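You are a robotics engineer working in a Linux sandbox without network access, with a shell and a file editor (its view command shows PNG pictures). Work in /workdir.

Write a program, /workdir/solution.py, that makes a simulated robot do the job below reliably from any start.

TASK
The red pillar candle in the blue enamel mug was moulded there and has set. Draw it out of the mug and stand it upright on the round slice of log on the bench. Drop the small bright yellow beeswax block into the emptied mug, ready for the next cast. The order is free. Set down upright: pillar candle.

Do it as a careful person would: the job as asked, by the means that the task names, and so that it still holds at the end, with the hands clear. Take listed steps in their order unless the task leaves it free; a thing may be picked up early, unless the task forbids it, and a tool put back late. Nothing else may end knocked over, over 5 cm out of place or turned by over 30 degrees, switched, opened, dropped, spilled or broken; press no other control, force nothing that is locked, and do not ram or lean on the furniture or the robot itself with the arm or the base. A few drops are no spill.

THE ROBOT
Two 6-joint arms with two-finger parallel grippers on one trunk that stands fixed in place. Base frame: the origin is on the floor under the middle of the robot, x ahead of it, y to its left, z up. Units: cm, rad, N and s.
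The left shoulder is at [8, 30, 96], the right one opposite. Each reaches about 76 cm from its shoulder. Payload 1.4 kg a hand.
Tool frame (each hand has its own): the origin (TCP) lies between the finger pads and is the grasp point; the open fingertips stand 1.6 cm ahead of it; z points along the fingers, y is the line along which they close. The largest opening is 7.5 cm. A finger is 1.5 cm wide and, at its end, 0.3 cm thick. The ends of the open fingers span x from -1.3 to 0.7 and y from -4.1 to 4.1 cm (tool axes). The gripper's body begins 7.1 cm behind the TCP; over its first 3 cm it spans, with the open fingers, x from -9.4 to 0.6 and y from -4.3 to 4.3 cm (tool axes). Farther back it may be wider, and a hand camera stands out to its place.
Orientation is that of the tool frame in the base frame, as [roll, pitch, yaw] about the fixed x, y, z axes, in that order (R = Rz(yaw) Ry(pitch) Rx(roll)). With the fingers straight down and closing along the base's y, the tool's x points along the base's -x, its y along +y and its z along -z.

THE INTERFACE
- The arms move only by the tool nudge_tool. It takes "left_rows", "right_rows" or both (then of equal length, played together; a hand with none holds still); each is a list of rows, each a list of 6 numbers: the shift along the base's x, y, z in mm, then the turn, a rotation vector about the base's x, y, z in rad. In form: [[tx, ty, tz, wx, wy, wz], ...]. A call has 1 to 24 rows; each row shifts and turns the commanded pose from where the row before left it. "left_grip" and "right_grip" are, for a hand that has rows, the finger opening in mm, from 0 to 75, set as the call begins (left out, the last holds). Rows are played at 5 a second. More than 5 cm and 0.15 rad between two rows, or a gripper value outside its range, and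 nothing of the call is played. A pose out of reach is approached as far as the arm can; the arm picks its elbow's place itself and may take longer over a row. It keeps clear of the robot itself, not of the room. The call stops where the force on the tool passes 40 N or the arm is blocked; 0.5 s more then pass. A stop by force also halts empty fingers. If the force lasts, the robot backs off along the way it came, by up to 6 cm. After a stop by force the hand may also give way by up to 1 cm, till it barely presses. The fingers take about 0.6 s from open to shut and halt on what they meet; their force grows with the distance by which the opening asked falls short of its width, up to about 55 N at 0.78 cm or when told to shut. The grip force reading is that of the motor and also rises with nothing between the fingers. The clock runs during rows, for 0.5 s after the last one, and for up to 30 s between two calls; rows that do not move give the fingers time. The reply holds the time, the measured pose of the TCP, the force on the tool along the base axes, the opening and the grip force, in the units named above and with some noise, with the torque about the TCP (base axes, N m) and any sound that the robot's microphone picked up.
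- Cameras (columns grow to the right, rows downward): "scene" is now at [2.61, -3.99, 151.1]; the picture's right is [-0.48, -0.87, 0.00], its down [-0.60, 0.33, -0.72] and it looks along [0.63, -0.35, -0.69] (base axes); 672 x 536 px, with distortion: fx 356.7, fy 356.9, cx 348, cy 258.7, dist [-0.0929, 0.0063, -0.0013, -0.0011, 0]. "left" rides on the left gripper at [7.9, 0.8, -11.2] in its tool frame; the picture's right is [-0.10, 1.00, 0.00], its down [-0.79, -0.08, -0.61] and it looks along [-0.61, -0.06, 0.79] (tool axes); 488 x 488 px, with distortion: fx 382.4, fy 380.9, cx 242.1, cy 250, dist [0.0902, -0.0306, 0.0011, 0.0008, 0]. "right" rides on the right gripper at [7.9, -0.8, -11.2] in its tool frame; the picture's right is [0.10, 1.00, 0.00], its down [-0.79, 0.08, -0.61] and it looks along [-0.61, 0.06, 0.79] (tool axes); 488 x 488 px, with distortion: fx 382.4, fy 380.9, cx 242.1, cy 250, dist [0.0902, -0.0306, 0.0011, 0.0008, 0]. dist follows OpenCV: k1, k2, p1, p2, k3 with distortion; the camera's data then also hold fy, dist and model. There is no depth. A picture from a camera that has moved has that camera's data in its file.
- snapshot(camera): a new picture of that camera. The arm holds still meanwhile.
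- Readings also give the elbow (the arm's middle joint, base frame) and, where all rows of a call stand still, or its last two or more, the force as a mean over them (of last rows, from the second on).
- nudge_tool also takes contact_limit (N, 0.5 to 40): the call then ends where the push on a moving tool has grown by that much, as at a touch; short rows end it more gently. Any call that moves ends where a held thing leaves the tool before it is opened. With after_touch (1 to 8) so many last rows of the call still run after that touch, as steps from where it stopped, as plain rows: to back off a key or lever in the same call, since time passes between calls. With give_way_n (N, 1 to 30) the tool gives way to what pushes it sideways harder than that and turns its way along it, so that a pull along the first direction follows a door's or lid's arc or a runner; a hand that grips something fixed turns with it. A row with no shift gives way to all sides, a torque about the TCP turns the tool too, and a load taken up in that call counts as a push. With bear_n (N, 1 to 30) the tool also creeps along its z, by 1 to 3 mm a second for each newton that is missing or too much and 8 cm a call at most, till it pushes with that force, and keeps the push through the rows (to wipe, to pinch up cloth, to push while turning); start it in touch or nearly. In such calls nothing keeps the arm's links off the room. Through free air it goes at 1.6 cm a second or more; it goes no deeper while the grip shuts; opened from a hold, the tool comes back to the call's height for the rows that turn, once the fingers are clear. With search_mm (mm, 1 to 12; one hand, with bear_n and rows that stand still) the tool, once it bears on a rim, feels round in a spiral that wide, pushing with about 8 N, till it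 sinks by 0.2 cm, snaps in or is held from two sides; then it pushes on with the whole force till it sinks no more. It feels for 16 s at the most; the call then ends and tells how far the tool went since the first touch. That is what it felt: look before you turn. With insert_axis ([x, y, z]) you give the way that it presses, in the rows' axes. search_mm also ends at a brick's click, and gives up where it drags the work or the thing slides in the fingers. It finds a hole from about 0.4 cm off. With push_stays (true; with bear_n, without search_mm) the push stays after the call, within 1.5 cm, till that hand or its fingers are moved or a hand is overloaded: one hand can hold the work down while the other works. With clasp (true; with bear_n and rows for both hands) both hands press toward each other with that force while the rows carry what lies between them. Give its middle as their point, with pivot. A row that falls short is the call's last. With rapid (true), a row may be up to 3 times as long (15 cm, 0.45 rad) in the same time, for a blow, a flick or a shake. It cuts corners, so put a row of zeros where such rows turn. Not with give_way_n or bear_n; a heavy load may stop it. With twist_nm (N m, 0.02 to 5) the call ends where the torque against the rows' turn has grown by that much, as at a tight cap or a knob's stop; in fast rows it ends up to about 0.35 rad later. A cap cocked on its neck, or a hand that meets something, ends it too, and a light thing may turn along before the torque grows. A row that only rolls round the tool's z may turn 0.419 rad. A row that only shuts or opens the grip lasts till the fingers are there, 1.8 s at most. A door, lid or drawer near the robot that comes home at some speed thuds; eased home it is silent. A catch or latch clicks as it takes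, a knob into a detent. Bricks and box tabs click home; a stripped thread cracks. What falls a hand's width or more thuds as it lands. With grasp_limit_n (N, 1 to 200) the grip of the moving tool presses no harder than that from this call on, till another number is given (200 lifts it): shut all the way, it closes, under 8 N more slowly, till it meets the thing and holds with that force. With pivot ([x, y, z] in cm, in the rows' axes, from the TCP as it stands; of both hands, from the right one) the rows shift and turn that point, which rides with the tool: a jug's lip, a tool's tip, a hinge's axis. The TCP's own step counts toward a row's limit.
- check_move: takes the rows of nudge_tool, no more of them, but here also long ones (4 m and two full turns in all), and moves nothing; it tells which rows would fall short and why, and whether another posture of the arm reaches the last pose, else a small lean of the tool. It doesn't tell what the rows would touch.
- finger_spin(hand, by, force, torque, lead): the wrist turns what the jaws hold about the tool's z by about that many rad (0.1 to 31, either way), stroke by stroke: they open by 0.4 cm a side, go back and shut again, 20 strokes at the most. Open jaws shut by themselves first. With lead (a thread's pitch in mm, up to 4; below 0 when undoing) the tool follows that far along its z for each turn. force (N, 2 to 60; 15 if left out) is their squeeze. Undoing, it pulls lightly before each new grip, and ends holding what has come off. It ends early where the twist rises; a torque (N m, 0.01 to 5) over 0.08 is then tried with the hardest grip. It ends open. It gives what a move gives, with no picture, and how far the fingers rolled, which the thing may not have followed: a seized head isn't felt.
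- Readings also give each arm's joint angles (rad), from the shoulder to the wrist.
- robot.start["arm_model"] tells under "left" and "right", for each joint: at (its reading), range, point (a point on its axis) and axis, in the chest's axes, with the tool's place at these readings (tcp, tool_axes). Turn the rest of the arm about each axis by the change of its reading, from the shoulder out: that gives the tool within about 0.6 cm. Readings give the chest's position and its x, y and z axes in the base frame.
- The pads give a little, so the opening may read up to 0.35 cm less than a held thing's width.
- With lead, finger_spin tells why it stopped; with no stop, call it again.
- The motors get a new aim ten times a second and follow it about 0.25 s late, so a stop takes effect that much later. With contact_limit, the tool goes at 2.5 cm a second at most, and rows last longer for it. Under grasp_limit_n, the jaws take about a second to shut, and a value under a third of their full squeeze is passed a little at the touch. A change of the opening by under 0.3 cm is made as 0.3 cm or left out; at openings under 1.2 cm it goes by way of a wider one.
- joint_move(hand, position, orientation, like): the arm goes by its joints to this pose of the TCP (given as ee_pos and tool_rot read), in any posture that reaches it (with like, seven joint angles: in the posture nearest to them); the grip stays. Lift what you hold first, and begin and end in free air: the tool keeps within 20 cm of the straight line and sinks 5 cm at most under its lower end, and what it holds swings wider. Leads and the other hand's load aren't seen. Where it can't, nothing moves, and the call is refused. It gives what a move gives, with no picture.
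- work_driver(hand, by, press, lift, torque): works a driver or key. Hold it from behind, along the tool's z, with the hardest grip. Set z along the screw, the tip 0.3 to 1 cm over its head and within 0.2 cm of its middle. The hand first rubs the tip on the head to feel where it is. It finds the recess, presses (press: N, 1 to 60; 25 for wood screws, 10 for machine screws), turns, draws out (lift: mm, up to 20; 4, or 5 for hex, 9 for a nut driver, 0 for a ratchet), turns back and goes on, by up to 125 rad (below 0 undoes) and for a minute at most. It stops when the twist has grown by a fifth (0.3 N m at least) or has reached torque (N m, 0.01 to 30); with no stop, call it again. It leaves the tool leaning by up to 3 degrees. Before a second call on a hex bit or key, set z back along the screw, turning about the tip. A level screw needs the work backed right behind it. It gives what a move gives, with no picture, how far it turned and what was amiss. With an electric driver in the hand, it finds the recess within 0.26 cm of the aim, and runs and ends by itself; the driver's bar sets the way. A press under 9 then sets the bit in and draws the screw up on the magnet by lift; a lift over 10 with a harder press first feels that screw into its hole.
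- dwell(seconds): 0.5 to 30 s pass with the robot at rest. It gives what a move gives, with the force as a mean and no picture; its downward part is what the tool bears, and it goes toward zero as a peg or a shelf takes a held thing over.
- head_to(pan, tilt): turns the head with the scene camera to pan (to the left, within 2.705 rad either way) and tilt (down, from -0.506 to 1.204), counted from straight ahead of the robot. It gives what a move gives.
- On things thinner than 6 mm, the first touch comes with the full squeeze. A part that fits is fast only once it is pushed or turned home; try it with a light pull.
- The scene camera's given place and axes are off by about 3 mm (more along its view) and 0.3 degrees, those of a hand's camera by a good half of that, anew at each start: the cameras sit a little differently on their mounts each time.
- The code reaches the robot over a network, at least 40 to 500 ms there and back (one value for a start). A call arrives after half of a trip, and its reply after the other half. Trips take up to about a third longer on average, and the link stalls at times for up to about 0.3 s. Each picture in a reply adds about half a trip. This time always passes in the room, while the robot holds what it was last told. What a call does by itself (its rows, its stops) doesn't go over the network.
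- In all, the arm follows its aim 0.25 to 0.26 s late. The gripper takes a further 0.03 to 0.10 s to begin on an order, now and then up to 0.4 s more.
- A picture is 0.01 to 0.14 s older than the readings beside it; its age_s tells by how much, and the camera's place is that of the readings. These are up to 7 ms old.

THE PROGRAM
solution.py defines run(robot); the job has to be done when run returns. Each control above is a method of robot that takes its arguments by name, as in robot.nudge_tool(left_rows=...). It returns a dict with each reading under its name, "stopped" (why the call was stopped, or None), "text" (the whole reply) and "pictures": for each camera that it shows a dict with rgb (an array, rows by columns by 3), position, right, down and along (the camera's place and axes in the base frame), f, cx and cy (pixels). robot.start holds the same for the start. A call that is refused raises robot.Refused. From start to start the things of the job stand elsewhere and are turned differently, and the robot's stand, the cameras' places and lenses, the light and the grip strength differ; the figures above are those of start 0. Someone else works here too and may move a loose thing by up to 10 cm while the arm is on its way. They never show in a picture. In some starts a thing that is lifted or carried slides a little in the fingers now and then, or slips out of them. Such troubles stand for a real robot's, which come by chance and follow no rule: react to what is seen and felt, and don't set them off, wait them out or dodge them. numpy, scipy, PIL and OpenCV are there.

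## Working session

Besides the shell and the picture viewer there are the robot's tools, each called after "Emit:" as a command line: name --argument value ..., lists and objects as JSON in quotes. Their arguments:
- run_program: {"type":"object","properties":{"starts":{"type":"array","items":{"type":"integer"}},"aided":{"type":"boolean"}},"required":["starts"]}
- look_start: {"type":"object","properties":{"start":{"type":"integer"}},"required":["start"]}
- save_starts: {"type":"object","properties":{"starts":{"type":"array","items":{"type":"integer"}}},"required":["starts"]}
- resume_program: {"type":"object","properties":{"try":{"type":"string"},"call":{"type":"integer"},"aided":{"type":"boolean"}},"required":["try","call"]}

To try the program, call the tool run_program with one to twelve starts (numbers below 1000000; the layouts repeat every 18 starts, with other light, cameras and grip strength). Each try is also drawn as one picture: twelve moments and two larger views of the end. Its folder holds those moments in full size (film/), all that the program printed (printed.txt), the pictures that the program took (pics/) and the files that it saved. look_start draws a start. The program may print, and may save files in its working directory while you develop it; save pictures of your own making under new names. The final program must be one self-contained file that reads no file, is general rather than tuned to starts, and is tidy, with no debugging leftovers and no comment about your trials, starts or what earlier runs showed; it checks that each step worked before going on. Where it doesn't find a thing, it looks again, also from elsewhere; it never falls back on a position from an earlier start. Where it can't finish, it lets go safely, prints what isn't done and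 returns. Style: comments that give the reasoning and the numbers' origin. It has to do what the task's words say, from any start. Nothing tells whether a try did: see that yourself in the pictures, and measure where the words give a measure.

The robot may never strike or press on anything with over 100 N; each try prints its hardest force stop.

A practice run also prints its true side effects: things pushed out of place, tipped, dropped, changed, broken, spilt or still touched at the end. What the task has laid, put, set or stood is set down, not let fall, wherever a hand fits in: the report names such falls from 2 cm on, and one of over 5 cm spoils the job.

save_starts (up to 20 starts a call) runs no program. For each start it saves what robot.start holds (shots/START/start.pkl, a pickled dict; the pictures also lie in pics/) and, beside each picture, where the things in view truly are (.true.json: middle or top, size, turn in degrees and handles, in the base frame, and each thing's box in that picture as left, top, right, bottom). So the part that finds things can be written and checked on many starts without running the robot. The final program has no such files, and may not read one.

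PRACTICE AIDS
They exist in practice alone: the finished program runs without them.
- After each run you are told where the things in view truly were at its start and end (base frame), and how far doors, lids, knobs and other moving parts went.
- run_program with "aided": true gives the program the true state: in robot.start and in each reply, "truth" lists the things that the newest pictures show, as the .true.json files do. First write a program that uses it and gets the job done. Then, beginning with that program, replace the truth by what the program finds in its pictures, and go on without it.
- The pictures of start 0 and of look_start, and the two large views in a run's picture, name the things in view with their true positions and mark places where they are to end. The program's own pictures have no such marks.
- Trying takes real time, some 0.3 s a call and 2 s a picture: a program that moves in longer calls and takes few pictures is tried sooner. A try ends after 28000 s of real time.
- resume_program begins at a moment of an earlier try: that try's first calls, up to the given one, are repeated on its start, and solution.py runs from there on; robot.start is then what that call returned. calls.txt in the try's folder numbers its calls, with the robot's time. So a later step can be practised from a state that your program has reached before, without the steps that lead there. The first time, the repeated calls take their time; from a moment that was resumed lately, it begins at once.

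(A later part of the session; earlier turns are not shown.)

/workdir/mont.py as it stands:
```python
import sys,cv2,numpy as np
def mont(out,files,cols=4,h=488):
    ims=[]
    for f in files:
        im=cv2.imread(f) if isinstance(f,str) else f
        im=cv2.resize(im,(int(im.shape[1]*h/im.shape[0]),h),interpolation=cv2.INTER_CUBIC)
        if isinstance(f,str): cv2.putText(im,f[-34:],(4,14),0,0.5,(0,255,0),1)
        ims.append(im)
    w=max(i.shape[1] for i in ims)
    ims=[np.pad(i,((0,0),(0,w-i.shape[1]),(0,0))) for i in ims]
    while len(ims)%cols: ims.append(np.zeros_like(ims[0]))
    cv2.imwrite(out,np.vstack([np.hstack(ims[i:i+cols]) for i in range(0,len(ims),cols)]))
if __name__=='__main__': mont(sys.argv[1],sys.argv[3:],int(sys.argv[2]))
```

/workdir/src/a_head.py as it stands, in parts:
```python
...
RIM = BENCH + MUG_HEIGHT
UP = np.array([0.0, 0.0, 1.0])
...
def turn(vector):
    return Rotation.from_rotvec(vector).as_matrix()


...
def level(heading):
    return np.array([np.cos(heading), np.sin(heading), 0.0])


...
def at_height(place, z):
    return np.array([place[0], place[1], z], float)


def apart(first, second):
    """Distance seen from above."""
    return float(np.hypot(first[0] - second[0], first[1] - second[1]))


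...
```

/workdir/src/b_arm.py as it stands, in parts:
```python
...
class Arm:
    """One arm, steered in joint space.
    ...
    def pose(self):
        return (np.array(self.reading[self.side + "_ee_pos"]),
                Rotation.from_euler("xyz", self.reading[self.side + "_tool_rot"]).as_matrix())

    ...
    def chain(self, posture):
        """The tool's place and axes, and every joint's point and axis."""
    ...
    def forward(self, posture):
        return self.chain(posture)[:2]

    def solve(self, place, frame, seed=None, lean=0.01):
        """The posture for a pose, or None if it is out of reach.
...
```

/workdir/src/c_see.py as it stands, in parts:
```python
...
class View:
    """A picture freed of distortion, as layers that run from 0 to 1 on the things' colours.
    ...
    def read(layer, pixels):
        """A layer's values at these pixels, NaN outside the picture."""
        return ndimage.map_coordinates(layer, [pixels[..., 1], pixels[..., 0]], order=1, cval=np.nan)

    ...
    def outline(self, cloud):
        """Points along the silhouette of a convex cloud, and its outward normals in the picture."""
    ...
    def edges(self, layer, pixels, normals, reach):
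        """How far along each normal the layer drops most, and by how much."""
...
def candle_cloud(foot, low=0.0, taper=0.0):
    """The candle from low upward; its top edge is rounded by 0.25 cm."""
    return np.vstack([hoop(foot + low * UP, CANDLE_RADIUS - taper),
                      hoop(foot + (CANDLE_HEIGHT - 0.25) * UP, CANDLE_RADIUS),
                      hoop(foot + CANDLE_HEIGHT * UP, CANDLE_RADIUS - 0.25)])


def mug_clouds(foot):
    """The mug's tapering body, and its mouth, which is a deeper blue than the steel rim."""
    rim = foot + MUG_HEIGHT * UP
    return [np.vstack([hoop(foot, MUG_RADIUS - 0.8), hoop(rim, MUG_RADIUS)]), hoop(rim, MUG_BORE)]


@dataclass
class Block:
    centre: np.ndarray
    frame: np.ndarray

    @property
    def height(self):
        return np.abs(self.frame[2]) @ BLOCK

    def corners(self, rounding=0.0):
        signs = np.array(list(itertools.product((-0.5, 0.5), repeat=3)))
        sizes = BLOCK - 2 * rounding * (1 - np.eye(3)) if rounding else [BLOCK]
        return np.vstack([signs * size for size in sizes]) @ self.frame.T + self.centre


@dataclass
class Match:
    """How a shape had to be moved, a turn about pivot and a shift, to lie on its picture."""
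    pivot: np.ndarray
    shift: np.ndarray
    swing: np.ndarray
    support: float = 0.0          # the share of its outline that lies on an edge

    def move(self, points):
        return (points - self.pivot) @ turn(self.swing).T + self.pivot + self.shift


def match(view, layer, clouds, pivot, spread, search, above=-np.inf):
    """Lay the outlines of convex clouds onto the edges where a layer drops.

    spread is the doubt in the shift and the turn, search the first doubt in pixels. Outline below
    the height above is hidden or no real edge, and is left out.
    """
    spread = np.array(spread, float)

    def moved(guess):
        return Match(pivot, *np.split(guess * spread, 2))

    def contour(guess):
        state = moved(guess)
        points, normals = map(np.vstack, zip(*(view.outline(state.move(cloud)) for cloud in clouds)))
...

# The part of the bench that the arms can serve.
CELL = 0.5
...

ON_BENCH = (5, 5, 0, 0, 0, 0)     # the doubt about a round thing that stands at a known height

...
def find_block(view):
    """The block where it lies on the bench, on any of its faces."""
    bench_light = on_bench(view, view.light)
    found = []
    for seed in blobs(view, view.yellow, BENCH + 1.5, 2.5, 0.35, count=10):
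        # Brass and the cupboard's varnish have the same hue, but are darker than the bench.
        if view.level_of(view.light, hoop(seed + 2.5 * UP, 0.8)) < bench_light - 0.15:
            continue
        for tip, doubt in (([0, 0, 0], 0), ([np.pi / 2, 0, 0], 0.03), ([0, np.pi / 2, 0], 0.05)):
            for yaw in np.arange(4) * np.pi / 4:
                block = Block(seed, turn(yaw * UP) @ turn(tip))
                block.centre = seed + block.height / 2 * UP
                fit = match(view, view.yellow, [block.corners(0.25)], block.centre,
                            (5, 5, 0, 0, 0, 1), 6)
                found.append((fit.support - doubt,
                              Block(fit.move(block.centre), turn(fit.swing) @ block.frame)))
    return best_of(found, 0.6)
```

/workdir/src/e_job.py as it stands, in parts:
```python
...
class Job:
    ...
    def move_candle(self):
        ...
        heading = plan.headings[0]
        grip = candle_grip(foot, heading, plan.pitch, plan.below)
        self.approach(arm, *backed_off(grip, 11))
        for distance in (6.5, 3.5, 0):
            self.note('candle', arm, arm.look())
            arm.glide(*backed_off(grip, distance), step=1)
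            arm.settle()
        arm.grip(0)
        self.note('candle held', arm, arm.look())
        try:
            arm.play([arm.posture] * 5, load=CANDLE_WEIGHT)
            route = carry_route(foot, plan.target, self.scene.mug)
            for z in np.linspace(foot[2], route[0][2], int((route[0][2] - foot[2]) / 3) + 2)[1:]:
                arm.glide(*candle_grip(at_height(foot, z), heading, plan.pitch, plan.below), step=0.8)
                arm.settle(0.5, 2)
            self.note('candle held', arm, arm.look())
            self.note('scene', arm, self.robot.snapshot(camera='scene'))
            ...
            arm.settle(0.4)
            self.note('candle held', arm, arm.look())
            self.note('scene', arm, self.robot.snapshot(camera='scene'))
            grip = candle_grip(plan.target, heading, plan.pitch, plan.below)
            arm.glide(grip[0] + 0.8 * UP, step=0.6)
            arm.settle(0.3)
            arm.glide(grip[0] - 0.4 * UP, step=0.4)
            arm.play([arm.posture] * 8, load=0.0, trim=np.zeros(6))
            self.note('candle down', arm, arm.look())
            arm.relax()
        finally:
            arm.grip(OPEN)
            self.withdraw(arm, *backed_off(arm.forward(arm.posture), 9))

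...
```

```bash
cd /workdir && cat t9.py t7.py t5.py t4.py sheet.py /tmp/z.py | head -230; ls runs runs/010_start* | head -80
```

```text
from t7 import *
SP=(0.8,0.8,0.6,0.07,0.07,0.07)
def one(d):
    out=[]
    for e in pickle.load(open(d+'/log.pkl','rb')):
        if e['tag']!=sys.argv[1]: continue
        T=e['truth']; v=View(e['pic']); tcp,fr=e['pose']
        c=np.array(T['pillar candle']['centre'])-[0,0,7]; m=T['enamel mug']; mug=at_height(np.array(m['centre'])-1.93*level(np.radians(m['yaw'])),92)
        if e['tag']=='candle':
            inm=apart(c,mug)<1.5; low=RIM-c[2] if inm else 4
            f=match(v,v.red,[candle_cloud(c,low)],tcp,SP,70,above=c[2]+low+1.5); ref=c+11*UP
        elif e['tag']=='block':
            b=T['beeswax block']; B=Block(np.array(b['centre']),turn(np.radians(b['yaw'])*UP)); ref=B.centre
            f=match(v,v.yellow,[B.corners(0.25)],tcp,SP,70)
        else:
            f=match(v,v.blue,mug_clouds(mug),tcp,SP,70); ref=mug+8.5*UP
        out.append(f"{np.round(f.move(ref)-ref,1)}{np.round(np.degrees(fr.T@f.swing)).astype(int)} {f.support:.2f}".replace('  ',' ').replace('[ ','['))
    return d[5:]+' '+' | '.join(out[:3])
if __name__=='__main__':
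    from multiprocessing import Pool
    with Pool(2) as p:
        for o in p.map(one,sorted(glob.glob('runs/010*'))+[f'runs/008_start{s}' for s in (0,1,4,7,9,11,12)]): print(o)
import pickle,glob,time,sys,json
NOTE=[]
exec(''.join(open(f'/workdir/src/{n}.py').read() for n in ('a_head','b_arm','c_see')))
np.set_printoptions(precision=2,suppress=True,linewidth=190,legacy='1.25')
def items():
    for d in sorted(glob.glob('runs/010*'))+[f'runs/008_start{s}' for s in (0,1,4,7,9,11,12)]:
        L=[e for e in pickle.load(open(d+'/log.pkl','rb')) if e['tag']=='survey']
        for e in L[:3]: yield d[5:],e['pic'],e['truth']
def one(a):
    d,pic,T=a; NOTE.clear(); t=time.time()
    v=View(pic); c=np.array(T['pillar candle']['centre'])-[0,0,7]; m=T['enamel mug']; mug=np.array(m['centre'])-1.93*level(np.radians(m['yaw']))
    inm=apart(c,mug)<1.5
    M=find_empty_mug(v); C=find_candle(v,c[2],M is None); Lg=find_log(v); B=find_block(v)
    f=lambda a,b: 'None' if a is None else np.round(a[:2]-np.array(b)[:2],1)
    b=T['beeswax block']
    bs='None' if B is None else f"{f(B.centre,b['centre'])} h{B.height:.1f} {np.degrees(wrap(np.arctan2(B.frame[1,0],B.frame[0,0])-np.radians(b['yaw']),np.pi)):.0f}"
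    return f"{d} C{f(C,c)} M{f(M,mug)} L{f(Lg,T['plain log slice']['centre'])} B{bs} {time.time()-t:.1f}s "+' '.join(str(x).replace(' ','').replace('array','').replace("'",'') for x in NOTE)
if __name__=='__main__':
    from multiprocessing import Pool
    with Pool(4) as p:
        for o in p.map(one,list(items())[::int(sys.argv[1])]): print(o)
import pickle,numpy as np,glob
np.set_printoptions(precision=1,suppress=True,linewidth=170)
for d in sorted(glob.glob('runs/010*')):
  P=pickle.load(open(d+'/plays.pkl','rb'))
  for side in ('left','right'):
    Q=[p for p in P if p['side']==side]
    if len(Q)<15: continue
    out=[]
    for j in range(6):
      X=[];Y=[]
      for a,p in zip(Q,Q[1:]):
        dq=p['q'][j]-a['q'][j]
        c=np.r_[a['cmd'][-1][j],p['cmd'][:,j]]
        tail=c[-1]-c[max(0,len(c)-4)]
        held=p['load']>1 and p['C'][2]>101
        free=(p['load']<1 and (p['w']>5 and not 6.05<p['w']<6.45 or p['w']<4) ) or held
        if abs(dq)>0.006 and free and np.sign(tail)==np.sign(dq) and (np.all(np.diff(c)*np.sign(dq)>-1e-3)):
            X.append([np.sign(dq),1,p['sag'][-1][j]*held*4.1,np.sign(dq)*held]);Y.append(p['cmd'][-1][j]-p['q'][j]-p['sag'][-1][j]*p['load'])
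      X=np.array(X);Y=np.array(Y)
      if len(Y)<4: out.append('   --   ');continue
      w=np.linalg.solve(X.T@X+np.diag([0,0,1e-5,0.3])+1e-6*np.eye(4),X.T@Y)
      out.append('f%4.1f b%4.1f L%4.1f r%3.1f'%(w[0]*100,w[1]*100,w[3]*100,np.std(Y-X@w)*100))
    print(d[-7:],side[0],' | '.join(out))
exec(''.join(open(f'/workdir/src/{n}.py').read() for n in ('a_head','b_arm','c_stub','d_plan')))
import pickle,time,json
np.set_printoptions(precision=1,suppress=True,linewidth=150)
class R: pass
for s in range(18):
  r=R(); r.start=pickle.load(open(f'/workdir/shots/{s}/start.pkl','rb'))
  arms=[Arm(r,'left'),Arm(r,'right')]
  sc=truth_scene(json.load(open(f'shots/{s}/pics/000_scene.true.json'))['things'],45 if s==0 else 55 if s in (1,3,13,17) else 50)
  t=time.time();out=f'{s}: '
  for i in range(3):
    p=plan_candle(arms,sc)
    if p is None: out+='NONE';break
    out+=f'{p.arm.side[0]} c={p.cost:.0f} p={np.degrees(p.pitch):.0f} b={p.below} sw={np.degrees([p.headings[0]-p.arm.heading_to(sc.candle),p.headings[1]-p.arm.heading_to(p.target)])} to {p.target[:2]}; '
    sc.candle=p.target
    if apart(p.target,sc.log)<1: break
  out+=' || '
  for i in range(2):
   if sc.block:
    p=plan_block(arms,sc)
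    if p is None: out+='NONE';break
    out+=f'{p.arm.side[0]} c={p.cost:.0f} sz{p.size} op{p.opening:.1f} p={np.degrees(np.arctan2(-p.frame[2,2],-p.frame[2,0])):.0f} lean={np.degrees(np.arcsin(p.frame[2,1])):.0f} drop={np.degrees(p.drop_pitch):.0f} '
    if not p.lay: break
    sw=p.lay[1]@p.frame.T; sc.block=Block(p.lay[0]+sw@(sc.block.centre-p.place),sw@sc.block.frame)
    out+=f'lay {sc.block.centre[:2]} {np.degrees(turn_between(p.frame,p.lay[1]))[2]:.0f}; '
  print(out,f'{time.time()-t:.1f}s')
import sys,pickle,cv2,numpy as np
from mont import mont
ims=[]
for run in sys.argv[3:]:
  for i,e in enumerate(pickle.load(open(run+'/log.pkl','rb'))):
    if any(e['tag'].startswith(t) for t in sys.argv[2].split(',')):
        im=np.ascontiguousarray(e['pic']['rgb'][...,::-1])
        if e['cam']=='scene': im=np.ascontiguousarray(im[60:400,160:500])
        else: im=np.ascontiguousarray(im[::-1,::-1])
        cv2.putText(im,f"{run[-8:]} {i} {e['tag']}",(4,20),0,0.6,(0,255,0),2); ims.append(im)
mont('pics/z.png',ims,int(sys.argv[1]),320)

import pickle
np.set_printoptions(precision=2,suppress=True,linewidth=170)
class Rec:
    def __init__(s,r): s.r=r; s.start=r.start; s.T={}; s.last=None; s.upd(r.start); s.n=0
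    def upd(s,o):
        for t in o.get('truth',[]):
            if 'centre' in t and (t['centre'][2]>85 or t['name']!='beeswax block'): s.T[t['name']]=t
    def __getattr__(s,n):
        if n=='Refused': return s.r.Refused
        def f(**k):
            o=getattr(s.r,n)(**k); s.upd(o); s.n+=1
            if n=='snapshot': s.last=o
            if o.get('stopped'): print('   STOP',s.n,o['stopped'])
            if 'sound' in o.get('text','').lower() or 'heard' in o.get('text','').lower(): print('   SND',[l for l in o['text'].split('\n') if 'sound' in l.lower() or 'heard' in l.lower()])
            return o
        return f
def run(robot):
    import sys; sys.stdout=open('out.txt','w',buffering=1)
    r=Rec(robot); job=Job(r); log=[]
    def note(tag,arm,v):
        pic=list(r.last['pictures'].items())[0]
        log.append(dict(tag=tag,side=arm and arm.side,cam=pic[0],pic=pic[1],truth=dict(r.T),fresh=[t['name'] for t in r.last['truth']],pose=arm and arm.pose(),width=arm and arm.width()))
        c=r.T.get('pillar candle'); b=r.T.get('beeswax block'); m=r.T.get('enamel mug')
        if tag!='survey' and 'held' not in tag and 'down' not in tag: return
        print(r.n,tag,*( (arm.side[0],arm.pose()[0],'w',arm.width()) if arm else ()),'C',c['centre'],c['tilt'],'M',m['centre'],'B',b and (b['centre'],b['yaw'],b['tilt']),'L',r.T['plain log slice']['centre'][:2])
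    job.note=note
    op=Arm.play; plays=[]
    def play(a,path,**k):
        l0,t0=a.load,a.trim
        op(a,path,**k)
        cmd=[p+a.sag(p,l0+sh*(a.load-l0))+t0+sh*(a.trim-t0) for sh,p in zip(np.linspace(0,1,len(path)+1)[1:],path)]
        plays.append(dict(side=a.side,cmd=np.array(cmd),path=np.array(path),load=a.load,q=a.joints(),w=a.width(),sag=np.array([a.sag(p,1.0) for p in path]),C=r.T['pillar candle']['centre']))
    Arm.play=play
    for arm in job.arms: job.park(arm)
    r.head_to(pan=-0.1,tilt=0.75)
    try:
      for i in range(7):
        note('survey',None,r.snapshot(camera='scene'))
        edge=r.T['wicked candle jar']['centre'][0]-10 if 'electric branding iron' not in r.T else r.T['electric branding iron']['centre'][0]-29.2
        job.scene=sc=truth_scene(list(r.T.values()),edge)
        if r.T['pillar candle']['tilt']>20: print('FALLEN');break
        try:
            if apart(sc.candle,sc.log)>2: job.move_candle()
            elif apart(sc.block.centre,sc.mug)>3: job.move_block()
            else: print('DONE'); break
        except Setback as e: print('setback',e); break
        for arm in job.arms: job.park(arm)
    finally:
      pickle.dump(log,open('log.pkl','wb')); pickle.dump(plays,open('plays.pkl','wb'))
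runs:
002_start1
003_start0
004_start0
005_start17
007_start0
007_start3
008_start0
008_start1
008_start10
008_start11
008_start12
008_start2
008_start4
008_start5
008_start6
008_start7
008_start8
008_start9
009_start1
009_start4
010_start10
010_start13
010_start14
010_start15
010_start2
010_start5
010_start6
010_start8

runs/010_start10:
calls.txt
film
film.png
log.pkl
out.txt
pics
plays.pkl
printed.txt
solution.py

runs/010_start13:
calls.txt
film
film.png
log.pkl
out.txt
pics
plays.pkl
printed.txt
solution.py

runs/010_start14:
calls.txt
film
film.png
log.pkl
out.txt
pics
plays.pkl
printed.txt
solution.py

runs/010_start15:
calls.txt
film
film.png
log.pkl
out.txt
pics
plays.pkl
printed.txt
solution.py

runs/010_start2:
calls.txt
film
film.png
log.pkl
out.txt
```

```bash
cd /workdir && python sheet.py 6 "candle,block,mug" runs/010_start13 && nproc
```

```text
2
```

View /workdir/pics/z.png

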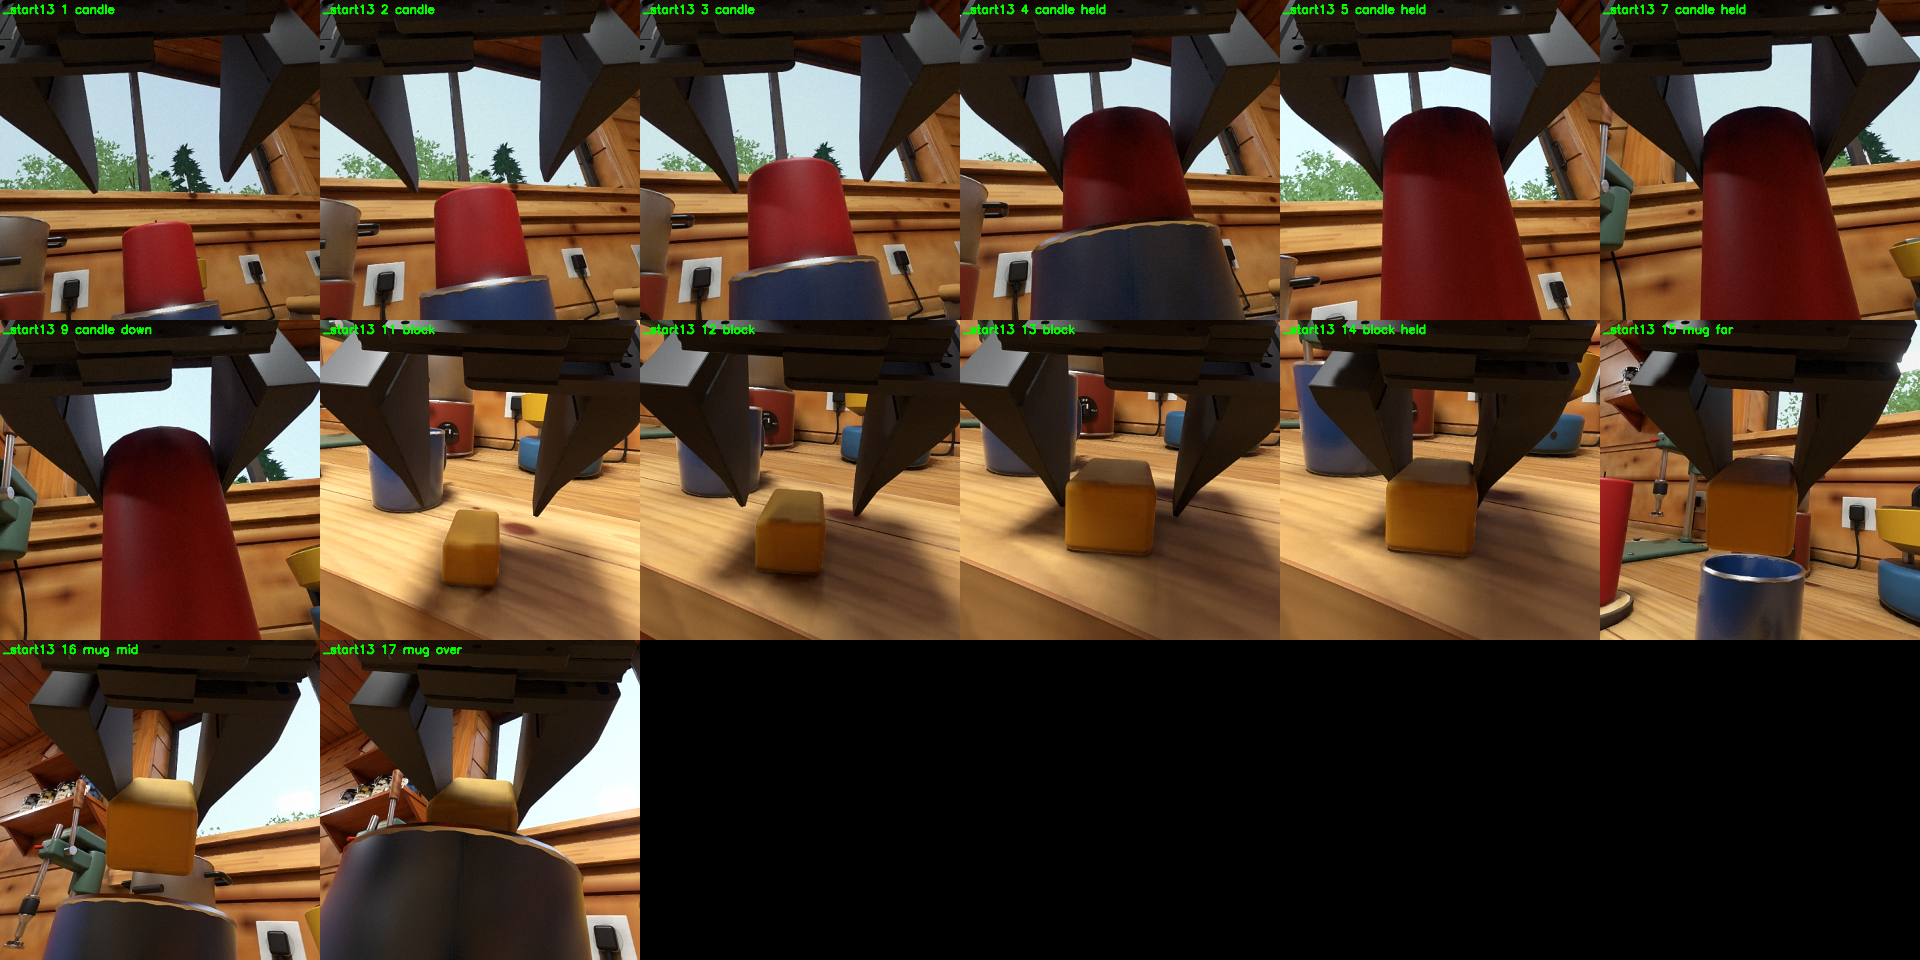

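```bash
cd /workdir && python - <<'EOF'
import re
s=open('src/c_see.py').read()
old=s[s.index("@dataclass\nclass Match:"):s.index("# The part of the bench")]
new='''@dataclass
class Match:
    """How a shape had to be moved, a turn about pivot and a shift, to lie on its picture."""
    pivot: np.ndarray
    ways: np.ndarray              # motions (shift, turn) that may explain it, each of its usual size
    amounts: np.ndarray           # how much of each it took
    support: float = 0.0          # the share of the shape's outline that lies on an edge

    def __post_init__(self):
        self.shift, swing = np.split(self.amounts @ self.ways, 2)
        self.turn = turn(swing)

    def move(self, points):
        return (points - self.pivot) @ self.turn.T + self.pivot + self.shift


def doubt(*sizes):
    """Shifts along and turns about x, y and z of these sizes, as the ways of a match."""
    return np.diag(sizes)[np.nonzero(sizes)]


def match(view, layer, clouds, pivot, ways, search, above=-np.inf, fringe=0.0):
    """Lay the outlines of convex clouds onto the edges where a layer drops.

    search is the first doubt in pixels, fringe how far blur draws the edge inward. Outline below
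    the height above, or where the layer is NaN, is hidden and left out.
    """
    def contour(state):
        points, normals = map(np.vstack, zip(*(view.outline(state.move(cloud)) for cloud in clouds)))
        pixels = view.pixels(points) - fringe * normals
        points = (points - pivot - state.shift) @ state.turn + pivot
        used = (points[:, 2] > above) & np.isfinite(view.read(layer, pixels))
        return points[used], pixels[used], normals[used]

    state = Match(pivot, ways, np.zeros(len(ways)))
    for reach in (None, 2 + search / 8, 2 + search / 16, 3, 2):
        points, pixels, normals = contour(state)
        if len(points) < 12:
            return state
        if reach is None:             # first slide the whole outline over the picture
            steps = np.linspace(-search, search, 31)
            slides = np.array(list(itertools.product(steps, steps)))[:, None]
            soft = cv2.GaussianBlur(np.nan_to_num(layer), (0, 0), 0.5 + search / 30)
            band = (1 + search / 12) * normals
            drop = view.read(soft, pixels + slides - band) - view.read(soft, pixels + slides + band)
            slide = slides[np.argmax(np.nan_to_num(np.minimum(drop, 0.5)).sum(axis=1)), 0]
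            offsets, weights = normals @ slide, np.ones(len(points))
        else:
            offsets, drop = view.edges(layer, pixels, normals, reach)
            weights = np.clip(drop / 0.1 - 0.5, 0, 1)

        def misfit(amounts):
            gone = view.pixels(Match(pivot, ways, amounts).move(points)) - pixels
            gap = np.sum(gone * normals, axis=1) - fringe - offsets
            # Neighbouring points err alike, so each counts as if it were 2 pixels in doubt.
            return np.r_[weights * (np.arcsinh(gap) if reach else gap) / 2, amounts]

        state = Match(pivot, ways, least_squares(misfit, state.amounts, method="lm", xtol=1e-3,
                                                 ftol=1e-3).x)
    points, pixels, normals = contour(state)
    offsets, drop = view.edges(layer, pixels, normals, 4)
    agree = (np.abs(offsets) < 1.2 + search / 40) & (drop > 0.1)
    return replace(state, support=agree.sum() / max(len(agree), 35))


'''
s=s.replace(old,new)
s=s.replace("ON_BENCH = (5, 5, 0, 0, 0, 0)     #","ON_BENCH = doubt(5, 5, 0, 0, 0, 0)    #")
s=s.replace("(5, 5, 0, 0, 0, 1), 6)","doubt(5, 5, 0, 0, 0, 1), 6)").replace("turn(fit.swing) @ block.frame","fit.turn @ block.frame")
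s=s.replace("for tip, doubt in","for tip, rarity in").replace("fit.support - doubt,","fit.support - rarity,")
open('src/c_see.py','w').write(s)
EOF
cat > t11.py <<'EOF'
# joint-offset model on logs
from t7 import *
class R: pass
SIG=np.array([0.01,0.012,0.02,0.04,0.025,0.025])
def posture_of(arm,pose):
    return arm.solve(pose[0],pose[1],lean=0.05)
def corrected(arm,q,off,pic):
    v=View(pic); (p0,f0),(p1,f1)=arm.forward(q),arm.forward(q+off); Rm=f1@f0.T
    v.position=p1+Rm@(v.position-p0); v.axes=Rm@v.axes; return v
def one(d):
    st=int(d.split('start')[1]); r=R(); r.start=pickle.load(open(f'shots/{st}/start.pkl','rb'))
    arms={s:Arm(r,s) for s in ('left','right')}; off={s:np.zeros(6) for s in arms}; out=[]
    for a in arms.values(): a.low-=0.05; a.high+=0.05; a.low[2]-=0.15
    prev=None
    for e in pickle.load(open(d+'/log.pkl','rb')):
        if e['tag'] not in ('candle','block','mug far'): continue
        arm=arms[e['side']]; q=posture_of(arm,e['pose'])
        if q is None: out.append('noq'); continue
        T=e['truth']; v=corrected(arm,q,off[arm.side],e['pic'])
        c=np.array(T['pillar candle']['centre'])-[0,0,7]; m=T['enamel mug']; mug=at_height(np.array(m['centre'])-1.93*level(np.radians(m['yaw'])),92)
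        tcp,fr,pts,axes=arm.chain(q+off[arm.side])
        kw={}
        if e['tag']=='candle':
            inm=apart(c,mug)<1.5; low=RIM-c[2] if inm else 4
            lay,cl,ref=v.red,[candle_cloud(c,low)],c+11*UP; kw=dict(above=c[2]+low+1.5,fringe=1.5)
        elif e['tag']=='block':
            b=T['beeswax block']; B=Block(np.array(b['centre']),turn(np.radians(b['yaw'])*UP)); ref=B.centre
            lay,cl=v.yellow,[B.corners(0.25)]; kw=dict(fringe=0.6)
        else:
            lay,cl,ref=np.where(ndimage.maximum_filter(v.yellow,7)>0.6,np.nan,v.blue),mug_clouds(mug),mug+8.5*UP
        ways=-np.c_[np.cross(axes,ref-pts),axes]*SIG[:,None]
        f=match(v,lay,cl,ref,np.vstack([ways,doubt(.15,.15,.1,0,0,0)]),70,**kw)
        off[arm.side]=off[arm.side]+f.amounts[:6]*SIG
        key=(e['tag'],e['side'])
        if key!=prev: out.append(f"\n  {e['tag']} {e['side'][0]} first {np.round(f.shift,1)} {np.round(np.degrees(fr.T@Rotation.from_matrix(f.turn).as_rotvec())).astype(int)} s{f.support:.2f} -> {np.round(off[arm.side]*100).astype(int)}")
        else: out.append(f" | {np.linalg.norm(f.shift):.1f}")
        prev=key
    return d[5:]+''.join(out).replace('[ ','[').replace('  ',' ')
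if __name__=='__main__':
    from multiprocessing import Pool
    with Pool(2) as p:
        for o in p.map(one,sorted(glob.glob('runs/010*'))+[f'runs/008_start{s}' for s in (0,9,12)]): print(o)
EOF
python t11.py
```

```text
010_start10
 candle r first [1.  0.2 -1.3] [0 0 0] s1.00 -> [0 -4 -1 4 0 1] | 0.7 | 0.1
 block r first [-1.4 1.4 0.7] [-2 -1 -1] s1.00 -> [-1 -3 2 -1 2 3] | 0.1 | 0.2
 mug far r first [-0.3 -0.9 -0.7] [1 3 1] s0.96 -> [0 -4 6 -7 0 0]
010_start13
 candle l first [0.9 0. -1.6] [-1 1 0] s1.00 -> [0 -4 0 3 -1 -1] | 0.7 | 0.4
 block r first [0.2 0.4 0.3] [0 -1 -1] s1.00 -> [0 0 0 2 0 2] | 0.2 | 0.2
 mug far r first [-0.7 -0.2 0.5] [0 1 1] s0.88 -> [0 2 1 -3 0 0]
010_start14
 candle r first [-0.3 0.6 0.8] [-1 -1 3] s0.92 -> [0 1 0 1 1 -5] | 0.2 | 0.1
 block r first [0.2 0.2 -0.3] [-1 0 -1] s0.97 -> [0 1 -1 2 2 -7] | 0.2 | 0.2
 mug far r first [0.1 -0.1 -0.7] [0 0 2] s0.40 -> [ 2  0 -3  4  4 -10]
010_start15
 candle r first [-0.2 0.5 3.2] [-1 -3 -1] s0.92 -> [0 4 2 -1 1 1] | 0.5 | 0.3
 block r first [1.1 -0.2 -0.6] [1 -1 0] s1.00 -> [0 2 0 4 1 3]
010_start2
 candle r first [0.5 0.1 -0.8] [0 0 2] s0.96 -> [0 -2 0 2 0 -3] | 0.3 | 0.2
 candle l first [-0.3 -0.3 1.9] [1 -2 -2] s0.97 -> [0 2 1 0 1 -4] | 0.4 | 0.2
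 block r first [-0.5 -0.3 0.3] [1 1 0] s1.00 -> [0 -2 2 0 -1 -5] | 0.2 | 0.3
 mug far r first [-0.5 -0.1 -0.3] [0 1 1] s0.87 -> [0 -3 5 -6 -1 -7]
010_start5
 candle r first [0.9 -0.1 -0.7] [0 0 0] s1.00 -> [0 -3 0 4 0 1] | 0.5 | 0.4
 block r first [-1.6 0.9 0.1] [-2 -1 1] s1.00 -> [0 -3 1 1 1 1] | 0.2 | 0.1
 mug far r first [-0.1 -0.8 -1.8] [1 2 0] s0.30 -> [0 -4 0 1 0 1]
010_start6
 candle r first [0.4 0.6 1.6] [0 -2 -3] s0.92 -> [-1 0 1 3 0 4] | 0.1 | 0.1
 candle l first [-0.2 -0.7 0.3] [1 0 2] s0.94 -> [-1 0 0 1 1 3] | 0.2 | 0.3
010_start8
 candle l first [0.2 -0.2 1.3] [0 -2 2] s1.00 -> [0 0 1 2 0 3] | 0.1 | 0.1 | 0.5 | 0.1 | 0.1
 block r first [0.5 0.2 0.3] [1 -1 0] s1.00 -> [0 0 0 1 0 -1] | 0.2 | 0.2
 mug far r first [-0.7 -0.  0.6] [-1 0 2] s0.69 -> [0 2 1 -2 2 -5]
008_start0
 candle r first [0.2 0.2 -1. ] [0 1 -1] s1.00 -> [0 -2 -1 1 0 1] | 0.7 | 0.1
 block r first [-1.1 0.6 0.9] [0 1 -1] s1.00 -> [-1 -1 2 -1 1 4] | 0.2 | 0.2
 mug far r first [-1. -0.2 -0.6] [0 2 1] s0.92 -> [0 -1 3 -6 1 2]
008_start9
 candle r first [0.3 -0.  1.7] [0 -2 2] s0.92 -> [1 1 1 1 1 -4] | 0.5 | 0.5
 candle l first [0.4 0. -0.4] [0 0 0] s0.97 -> [0 -1 0 1 -1 1] | 0.3 | 0.0
 block r first [-0.3 0.1 -0.6] [-1 0 1] s0.97 -> [1 1 -1 3 1 -6] | 0.3 | 0.1
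 mug far r first [-0.9 -0.1 0.8] [0 1 2] s0.80 -> [2 3 1 -2 3 -9]
008_start12
 candle r first [0.7 0.6 0.3] [-1 -1 0] s0.96 -> [0 -2 0 4 1 0] | 0.1 | 0.2
 candle l first [0.5 0. -0.5] [0 0 3] s1.00 -> [0 -2 0 1 -1 5] | 0.3 | 0.1
 block r first [-1.1 0.6 0.2] [-2 1 0] s1.00 -> [0 -1 0 1 2 0] | 0.3 | 0.2
 mug far r first [-0.2 -0.6 0.4] [1 1 1] s0.95 -> [0 -1 4 -5 1 -2]
```

```bash
cd /workdir && cat > t12.py <<'EOF'
# tool-frame bias on logs
from t7 import *
def one(d):
    bias={s:(np.zeros(3),np.eye(3)) for s in ('left','right')}; out=[]; prev=None
    for e in pickle.load(open(d+'/log.pkl','rb')):
        if e['tag'] not in ('candle','block','mug far'): continue
        p0,f0=e['pose']; b,Rb=bias[e['side']]; p1,f1=p0+f0@b,f0@Rb
        T=e['truth']; v=View(e['pic']); Rm=f1@f0.T; v.position=p1+Rm@(v.position-p0); v.axes=Rm@v.axes
        c=np.array(T['pillar candle']['centre'])-[0,0,7]; m=T['enamel mug']; mug=at_height(np.array(m['centre'])-1.93*level(np.radians(m['yaw'])),92)
        kw={}
        if e['tag']=='candle':
            inm=apart(c,mug)<1.5; low=RIM-c[2] if inm else 4
            lay,cl,ref=v.red,[candle_cloud(c,low)],c+11*UP; kw=dict(above=c[2]+low+1.5,fringe=FR)
        elif e['tag']=='block':
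            bb=T['beeswax block']; B=Block(np.array(bb['centre']),turn(np.radians(bb['yaw'])*UP)); ref=B.centre
            lay,cl=v.yellow,[B.corners(0.25)]; kw=dict(fringe=0.6)
        else:
            lay,cl,ref=np.where(ndimage.maximum_filter(v.yellow,7)>0.6,np.nan,v.blue),mug_clouds(mug),mug+8.5*UP; kw=dict(fringe=FB)
        wrist=p1+f1@[-4.4,0,-19]
        ways=np.c_[np.cross(np.eye(3),ref-wrist),np.eye(3)]*0.035
        f=match(v,lay,cl,ref,np.vstack([ways,doubt(.8,.8,.8,0,0,0)]),70,**kw)
        p2=(p1-ref-f.shift)@f.turn+ref; f2=f.turn.T@f1
        bias[e['side']]=(f0.T@(p2-p0),f0.T@f2)
        key=(e['tag'],e['side']); hd=turn(-np.arctan2(f0[1,2],f0[0,2])*UP)
        if key!=prev: out.append(f"\n  {e['tag']} {e['side'][0]} {np.round(hd@f.shift,1)} {np.round(np.degrees(f1.T@Rotation.from_matrix(f.turn).as_rotvec())).astype(int)} s{f.support:.2f}")
        else: out.append(f" | {np.round(hd@f.shift,1)}")
        prev=key
    return d[5:]+''.join(out).replace('[ ','[').replace('  ',' ')
FR=float(sys.argv[1]); FB=float(sys.argv[2])
if __name__=='__main__':
    from multiprocessing import Pool
    with Pool(2) as p:
        for o in p.map(one,sorted(glob.glob('runs/010*'))+[f'runs/008_start{s}' for s in (0,9,12)]): print(o)
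EOF
python t12.py 1.5 0
```

```text
010_start10
 candle r [1.3 -0. -1.3] [0 1 -1] s1.00 | [-0.1 -0.3 0.2] | [-0.1 -0. -0.1]
 block r [0.4 1. 0.7] [-2 -1 -1] s1.00 | [-0. -0.1 0. ] | [-0.1 -0.1 0.2]
 mug far r [-0.9 -0.2 -1.1] [0 3 1] s0.98
010_start13
 candle l [1.1 0.3 -1.5] [0 1 -1] s1.00 | [0. 0. 0.2] | [0. -0.  0.1]
 block r [0.4 0.3 0.3] [0 -2 -1] s1.00 | [-0. -0.1 0. ] | [-0.1 -0.1 0.1]
 mug far r [-0.7 0.2 0.5] [0 1 1] s0.88
010_start14
 candle r [-0.1 0.6 0.8] [0 -1 4] s0.98 | [-0.1 -0.1 -0. ] | [0.1 -0.1 0.1]
 block r [-0.  0.4 -0.2] [-1 -1 -1] s0.99 | [0.1 -0.1 -0.1] | [-0.1 -0.  0. ]
 mug far r [0.1 -0.2 -0.8] [0 1 2] s0.40
010_start15
 candle r [-0.3 0.5 3.1] [-1 -4 -1] s0.94 | [-0.1 -0.1 -0.1] | [0.4 -0.1 0.1]
 block r [-0.6 -1.3 -0.4] [1 1 -1] s1.00
010_start2
 candle r [0.7 -0.1 -0.8] [0 1 3] s1.00 | [-0.1 0.2 -0. ] | [-0. -0. -0.]
 candle l [-0.2 -0.4 1.9] [1 -2 -2] s0.99 | [-0.1 -0.1 0. ] | [0.1 0. 0. ]
 block r [0.3 -0.1 0.4] [1 0 0] s1.00 | [0.1 -0.2 0. ] | [-0.1 0.1 0.1]
 mug far r [-0.2 0.2 -0.1] [0 0 2] s0.88
010_start5
 candle r [1.1 -0.2 -0.7] [0 0 -1] s0.98 | [-0. -0.1 0.1] | [0.1 0. 0.2]
 block r [0. 0.2 0.1] [1 0 0] s1.00 | [0. -0.1 0.2] | [0.1 -0.  0.1]
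 mug far r [-1.1 -0.1 -0.3] [0 2 0] s0.85
010_start6
 candle r [0.5 0.4 1.6] [0 -2 -3] s0.92 | [-0.1 -0.  0. ] | [0.1 0. 0.1]
 candle l [0.2 -0.7 0.3] [1 0 2] s0.94 | [-0.1 0.2 -0. ] | [0.  0.2 -0.1]
010_start8
 candle l [0.3 0. 1.3] [0 -2 3] s1.00 | [0. -0.1 0.1] | [0.1 -0.  0.2] | [-0.2 0.1 -0.5] | [-0.1 -0.  0.1] | [0.1 -0.  0. ]
 block r [0.4 -0.2 0.3] [1 -1 0] s1.00 | [-0.  0.1 0.1] | [0. 0. -0.]
 mug far r [-0.4 1.  0.9] [-1 0 4] s0.66
008_start0
 candle r [0.4 0.1 -1. ] [0 1 -1] s1.00 | [0.2 -0.2 0.2] | [-0. -0. -0.1]
 block r [-0.4 0.1 0.8] [-1 0 -1] s1.00 | [0.2 -0. -0. ] | [0.1 0.1 -0.1]
 mug far r [-0.6 0.1 -0.3] [0 1 2] s0.92
008_start9
 candle r [0.3 -0.1 1.7] [0 -2 3] s0.92 | [-0.4 -0.1 -0.1] | [0.4 -0.1 0.2]
 candle l [0.4 0.2 -0.4] [0 0 0] s0.97 | [0.1 0.1 0.1] | [-0.  0.1 0.1]
 block r [-0.8 -1.4 -0.5] [2 2 0] s0.97 | [-0.2 -0.  0.3] | [0.  0.1 -0.1]
 mug far r [-0.5 0.6 1.3] [-1 0 3] s0.80
008_start12
 candle r [1. 0.4 0.3] [0 -1 0] s0.96 | [-0.3 0.  0. ] | [0.2 0.1 0.1]
 candle l [0.5 0.3 -0.5] [-1 1 3] s1.00 | [0.  0.1 -0. ] | [-0.  0.1 -0.1]
 block r [-0.3 -0.3 0.1] [0 0 -1] s1.00 | [0.2 -0. -0.1] | [-0.  0.1 0.2]
 mug far r [-1.  0.2 -0.1] [-1 3 2] s0.94
```

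```bash
cd /workdir && cat > t13.py <<'EOF'
from t7 import *
from mont import mont
ims=[]
for d in sorted(glob.glob('runs/010*'))+[f'runs/008_start{s}' for s in (0,9,12)]:
    for e in pickle.load(open(d+'/log.pkl','rb')):
        if e['tag']!='mug far': continue
        T=e['truth']; v=View(e['pic']); m=T['enamel mug']; mug=at_height(np.array(m['centre'])-1.93*level(np.radians(m['yaw'])),92)
        ref=mug+8.5*UP
        lay=np.where(ndimage.maximum_filter(v.yellow,7)>0.6,np.nan,v.blue)
        f=match(v,lay,mug_clouds(mug),ref,doubt(1,1,1,.035,.035,.035),70)
        p=e['pic']; rgb=cv2.undistort(np.ascontiguousarray(p['rgb'][...,::-1]),v.lens,np.array(p['dist']))
        rgb=(255*(rgb/255.)**0.7).astype(np.uint8)
        im=cv2.resize(rgb,None,fx=2,fy=2,interpolation=cv2.INTER_CUBIC); li=cv2.resize(np.dstack([np.nan_to_num(lay,nan=0.3)*255]*3).astype(np.uint8),None,fx=2,fy=2)
        for cl in mug_clouds(mug):
            for x,y in v.pixels(v.outline(f.move(cl))[0]):
                for I in (im,li): cv2.circle(I,(int(2*x+1),int(2*y+1)),1,(0,255,0),-1)
        cx=int(2*v.pixels(f.move(ref))[0])
        crop=lambda I: np.ascontiguousarray(I[0:330,cx-200:cx+200][::-1,::-1])
        ims.append(np.vstack([crop(im),crop(li)]))
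ims=ims[:8]
cv2.imwrite('pics/z.png',np.vstack([np.hstack(ims[:4]),np.hstack(ims[4:8])]))
EOF
python t13.py
```

```text
(no output)
```

View /workdir/pics/z.png

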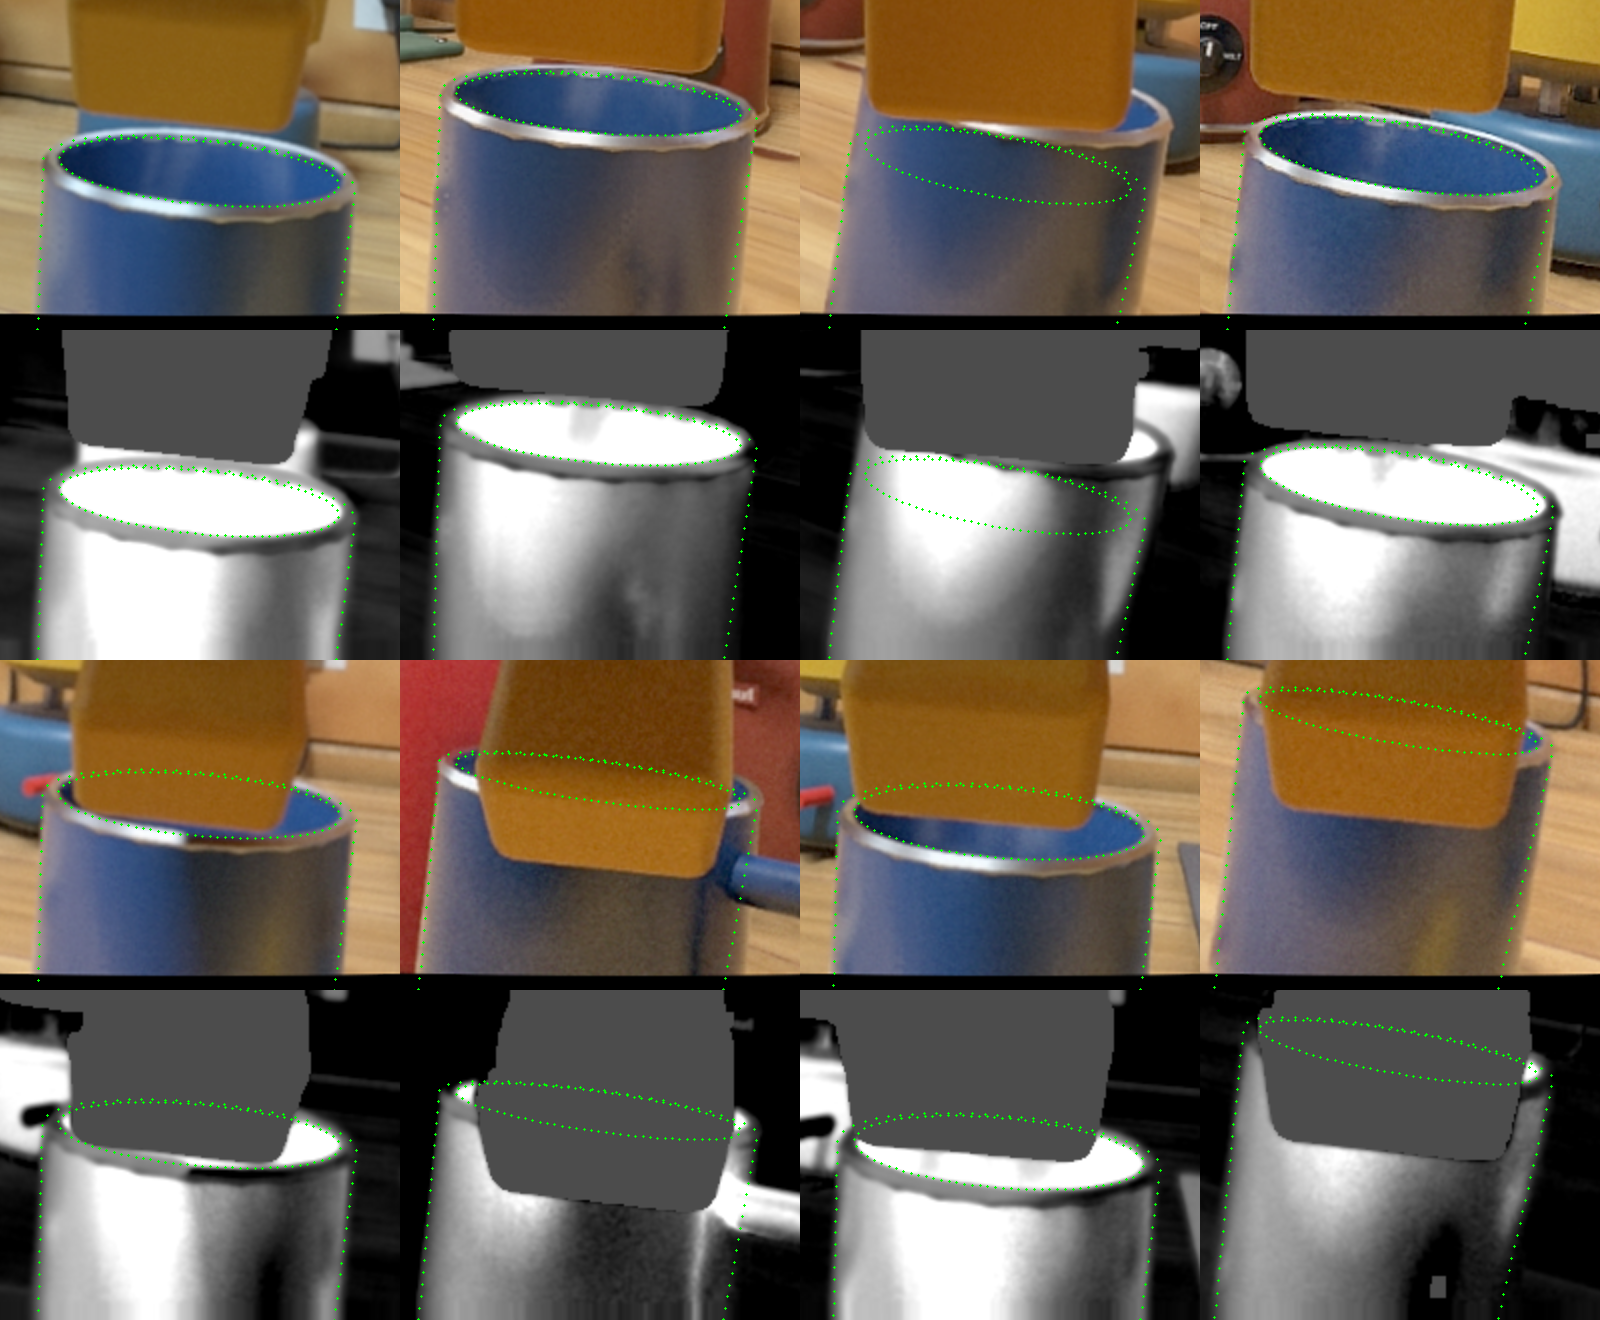

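```bash
cd /workdir && cat > t14.py <<'EOF'
from t7 import *
from mont import mont
def held(v,tcp,fr,foot,axis_turn):
    best=None
    for s in (0,1.5,3):
        cl=(candle_cloud(np.zeros(3),3)-s*UP)@axis_turn.T+foot
        ways=np.vstack([doubt(.3,.3,1.5,0,0,0),np.r_[0,0,0,0.04*fr[:,1]]])
        f=match(v,LAY(v),[cl],tcp,ways,25,above=tcp[2]-5,fringe=1.0)
        if best is None or f.support>best[1].support: best=(s,f,cl)
    return best
LAY=lambda v:v.red_or_black
ims=[]
for d in sorted(glob.glob('runs/010*'))+[f'runs/008_start{s}' for s in (0,1,9,12)]:
    out=[];ref=None
    for e in pickle.load(open(d+'/log.pkl','rb')):
        if e['tag']=='candle': ref=None
        if e['tag'] not in('candle held','candle down'): continue
        v=View(e['pic']); tcp,fr=e['pose']; c=np.array(e['truth']['pillar candle']['centre'])-[0,0,7]
        if ref is None:
            hd=np.arctan2(fr[1,2],fr[0,2]); foot=tcp-0.8*level(hd)-(14-3.3)*UP; ref=(fr.T@(foot-tcp),fr.T,c[2]-tcp[2])
        s,f,cl=held(v,tcp,fr,tcp+fr@ref[0],fr@ref[1])
        top=f.move(cl[-36:].mean(0)); 
        out.append(f"{top[2]-tcp[2]:.1f}({c[2]-tcp[2]-ref[2]:+.1f}) s{f.support:.2f}")
        if len(out) in (2,6) or 'start8' in d and len(out)<4:
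            p=e['pic']; rgb=cv2.undistort(np.ascontiguousarray(p['rgb'][...,::-1]),v.lens,np.array(p['dist'])); rgb=(255*(rgb/255.)**0.6).astype(np.uint8)
            for x,y in v.pixels(v.outline(f.move(cl))[0]): cv2.circle(rgb,(int(x),int(y)),1,(0,255,0),-1)
            im=np.ascontiguousarray(rgb[::-1,::-1]); cv2.putText(im,d[-7:],(4,20),0,0.6,(0,255,0),2); ims.append(im)
    print(d[5:],' | '.join(out))
mont('pics/z.png',ims[:18],6,300)
EOF
python t14.py
```

```text
010_start10 1.2(+0.0) s0.37 | 1.9(-0.1) s0.45 | 2.0(-0.3) s0.49 | 2.0(-0.1) s0.45
010_start13 1.2(+0.0) s0.44 | 1.7(-0.3) s0.52 | 1.4(-0.1) s0.48 | 1.2(+0.1) s0.45
010_start14 2.5(+0.0) s0.46 | 2.5(-0.4) s0.60 | 2.6(-0.6) s0.61 | 2.5(-0.4) s0.64
010_start15 0.2(+0.0) s0.18 | -0.2(-0.3) s0.58 | -0.2(-0.5) s0.57 | 0.0(-0.2) s0.57
010_start2 2.1(+0.0) s0.37 | 2.1(-0.2) s0.51 | 2.2(-0.3) s0.65 | 2.2(-0.0) s0.59 | -0.1(+0.0) s0.54 | -0.3(-0.3) s0.54 | 0.0(-0.2) s0.52 | -0.3(+0.1) s0.50
010_start5 2.3(+0.0) s0.46 | 2.2(-0.1) s0.45 | 2.5(-0.4) s0.58 | 2.4(-0.2) s0.58
010_start6 4.2(+0.0) s0.43 | 1.1(-0.3) s0.56 | -0.3(-0.4) s0.48 | 1.2(-0.1) s0.47 | -0.5(+0.0) s0.66 | -0.4(-0.2) s0.64 | 3.5(-0.2) s0.60 | 3.5(-0.1) s0.59
010_start8 4.0(+0.0) s0.31 | 0.6(-4.0) s0.75 | 0.6(-3.9) s0.71 | 0.6(-3.5) s0.78 | 3.6(+0.0) s0.35 | 0.7(-0.2) s0.54 | -0.5(-0.3) s0.53 | -0.4(+0.0) s0.66
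008_start0 2.6(+0.0) s0.55 | 2.5(-0.1) s0.59 | 2.6(-0.2) s0.63 | 2.5(-0.0) s0.62
008_start1 1.6(+0.0) s0.32 | 1.8(+0.0) s0.56 | 1.5(-0.2) s0.47
008_start9 0.3(+0.0) s0.28 | -0.2(-0.2) s0.54 | -0.3(-0.3) s0.61 | -0.1(-0.2) s0.61 | 3.2(+0.0) s0.66 | 3.2(-0.4) s0.72 | 3.3(-0.4) s0.72 | 3.3(-0.2) s0.76
008_start12 3.2(+0.0) s0.53 | 3.2(-0.2) s0.55 | 3.2(-0.3) s0.76 | -0.3(-0.1) s0.74 | 2.7(+0.0) s0.52 | 2.7(-0.3) s0.56 | 2.6(-0.2) s0.57 | 2.6(-0.0) s0.61
```

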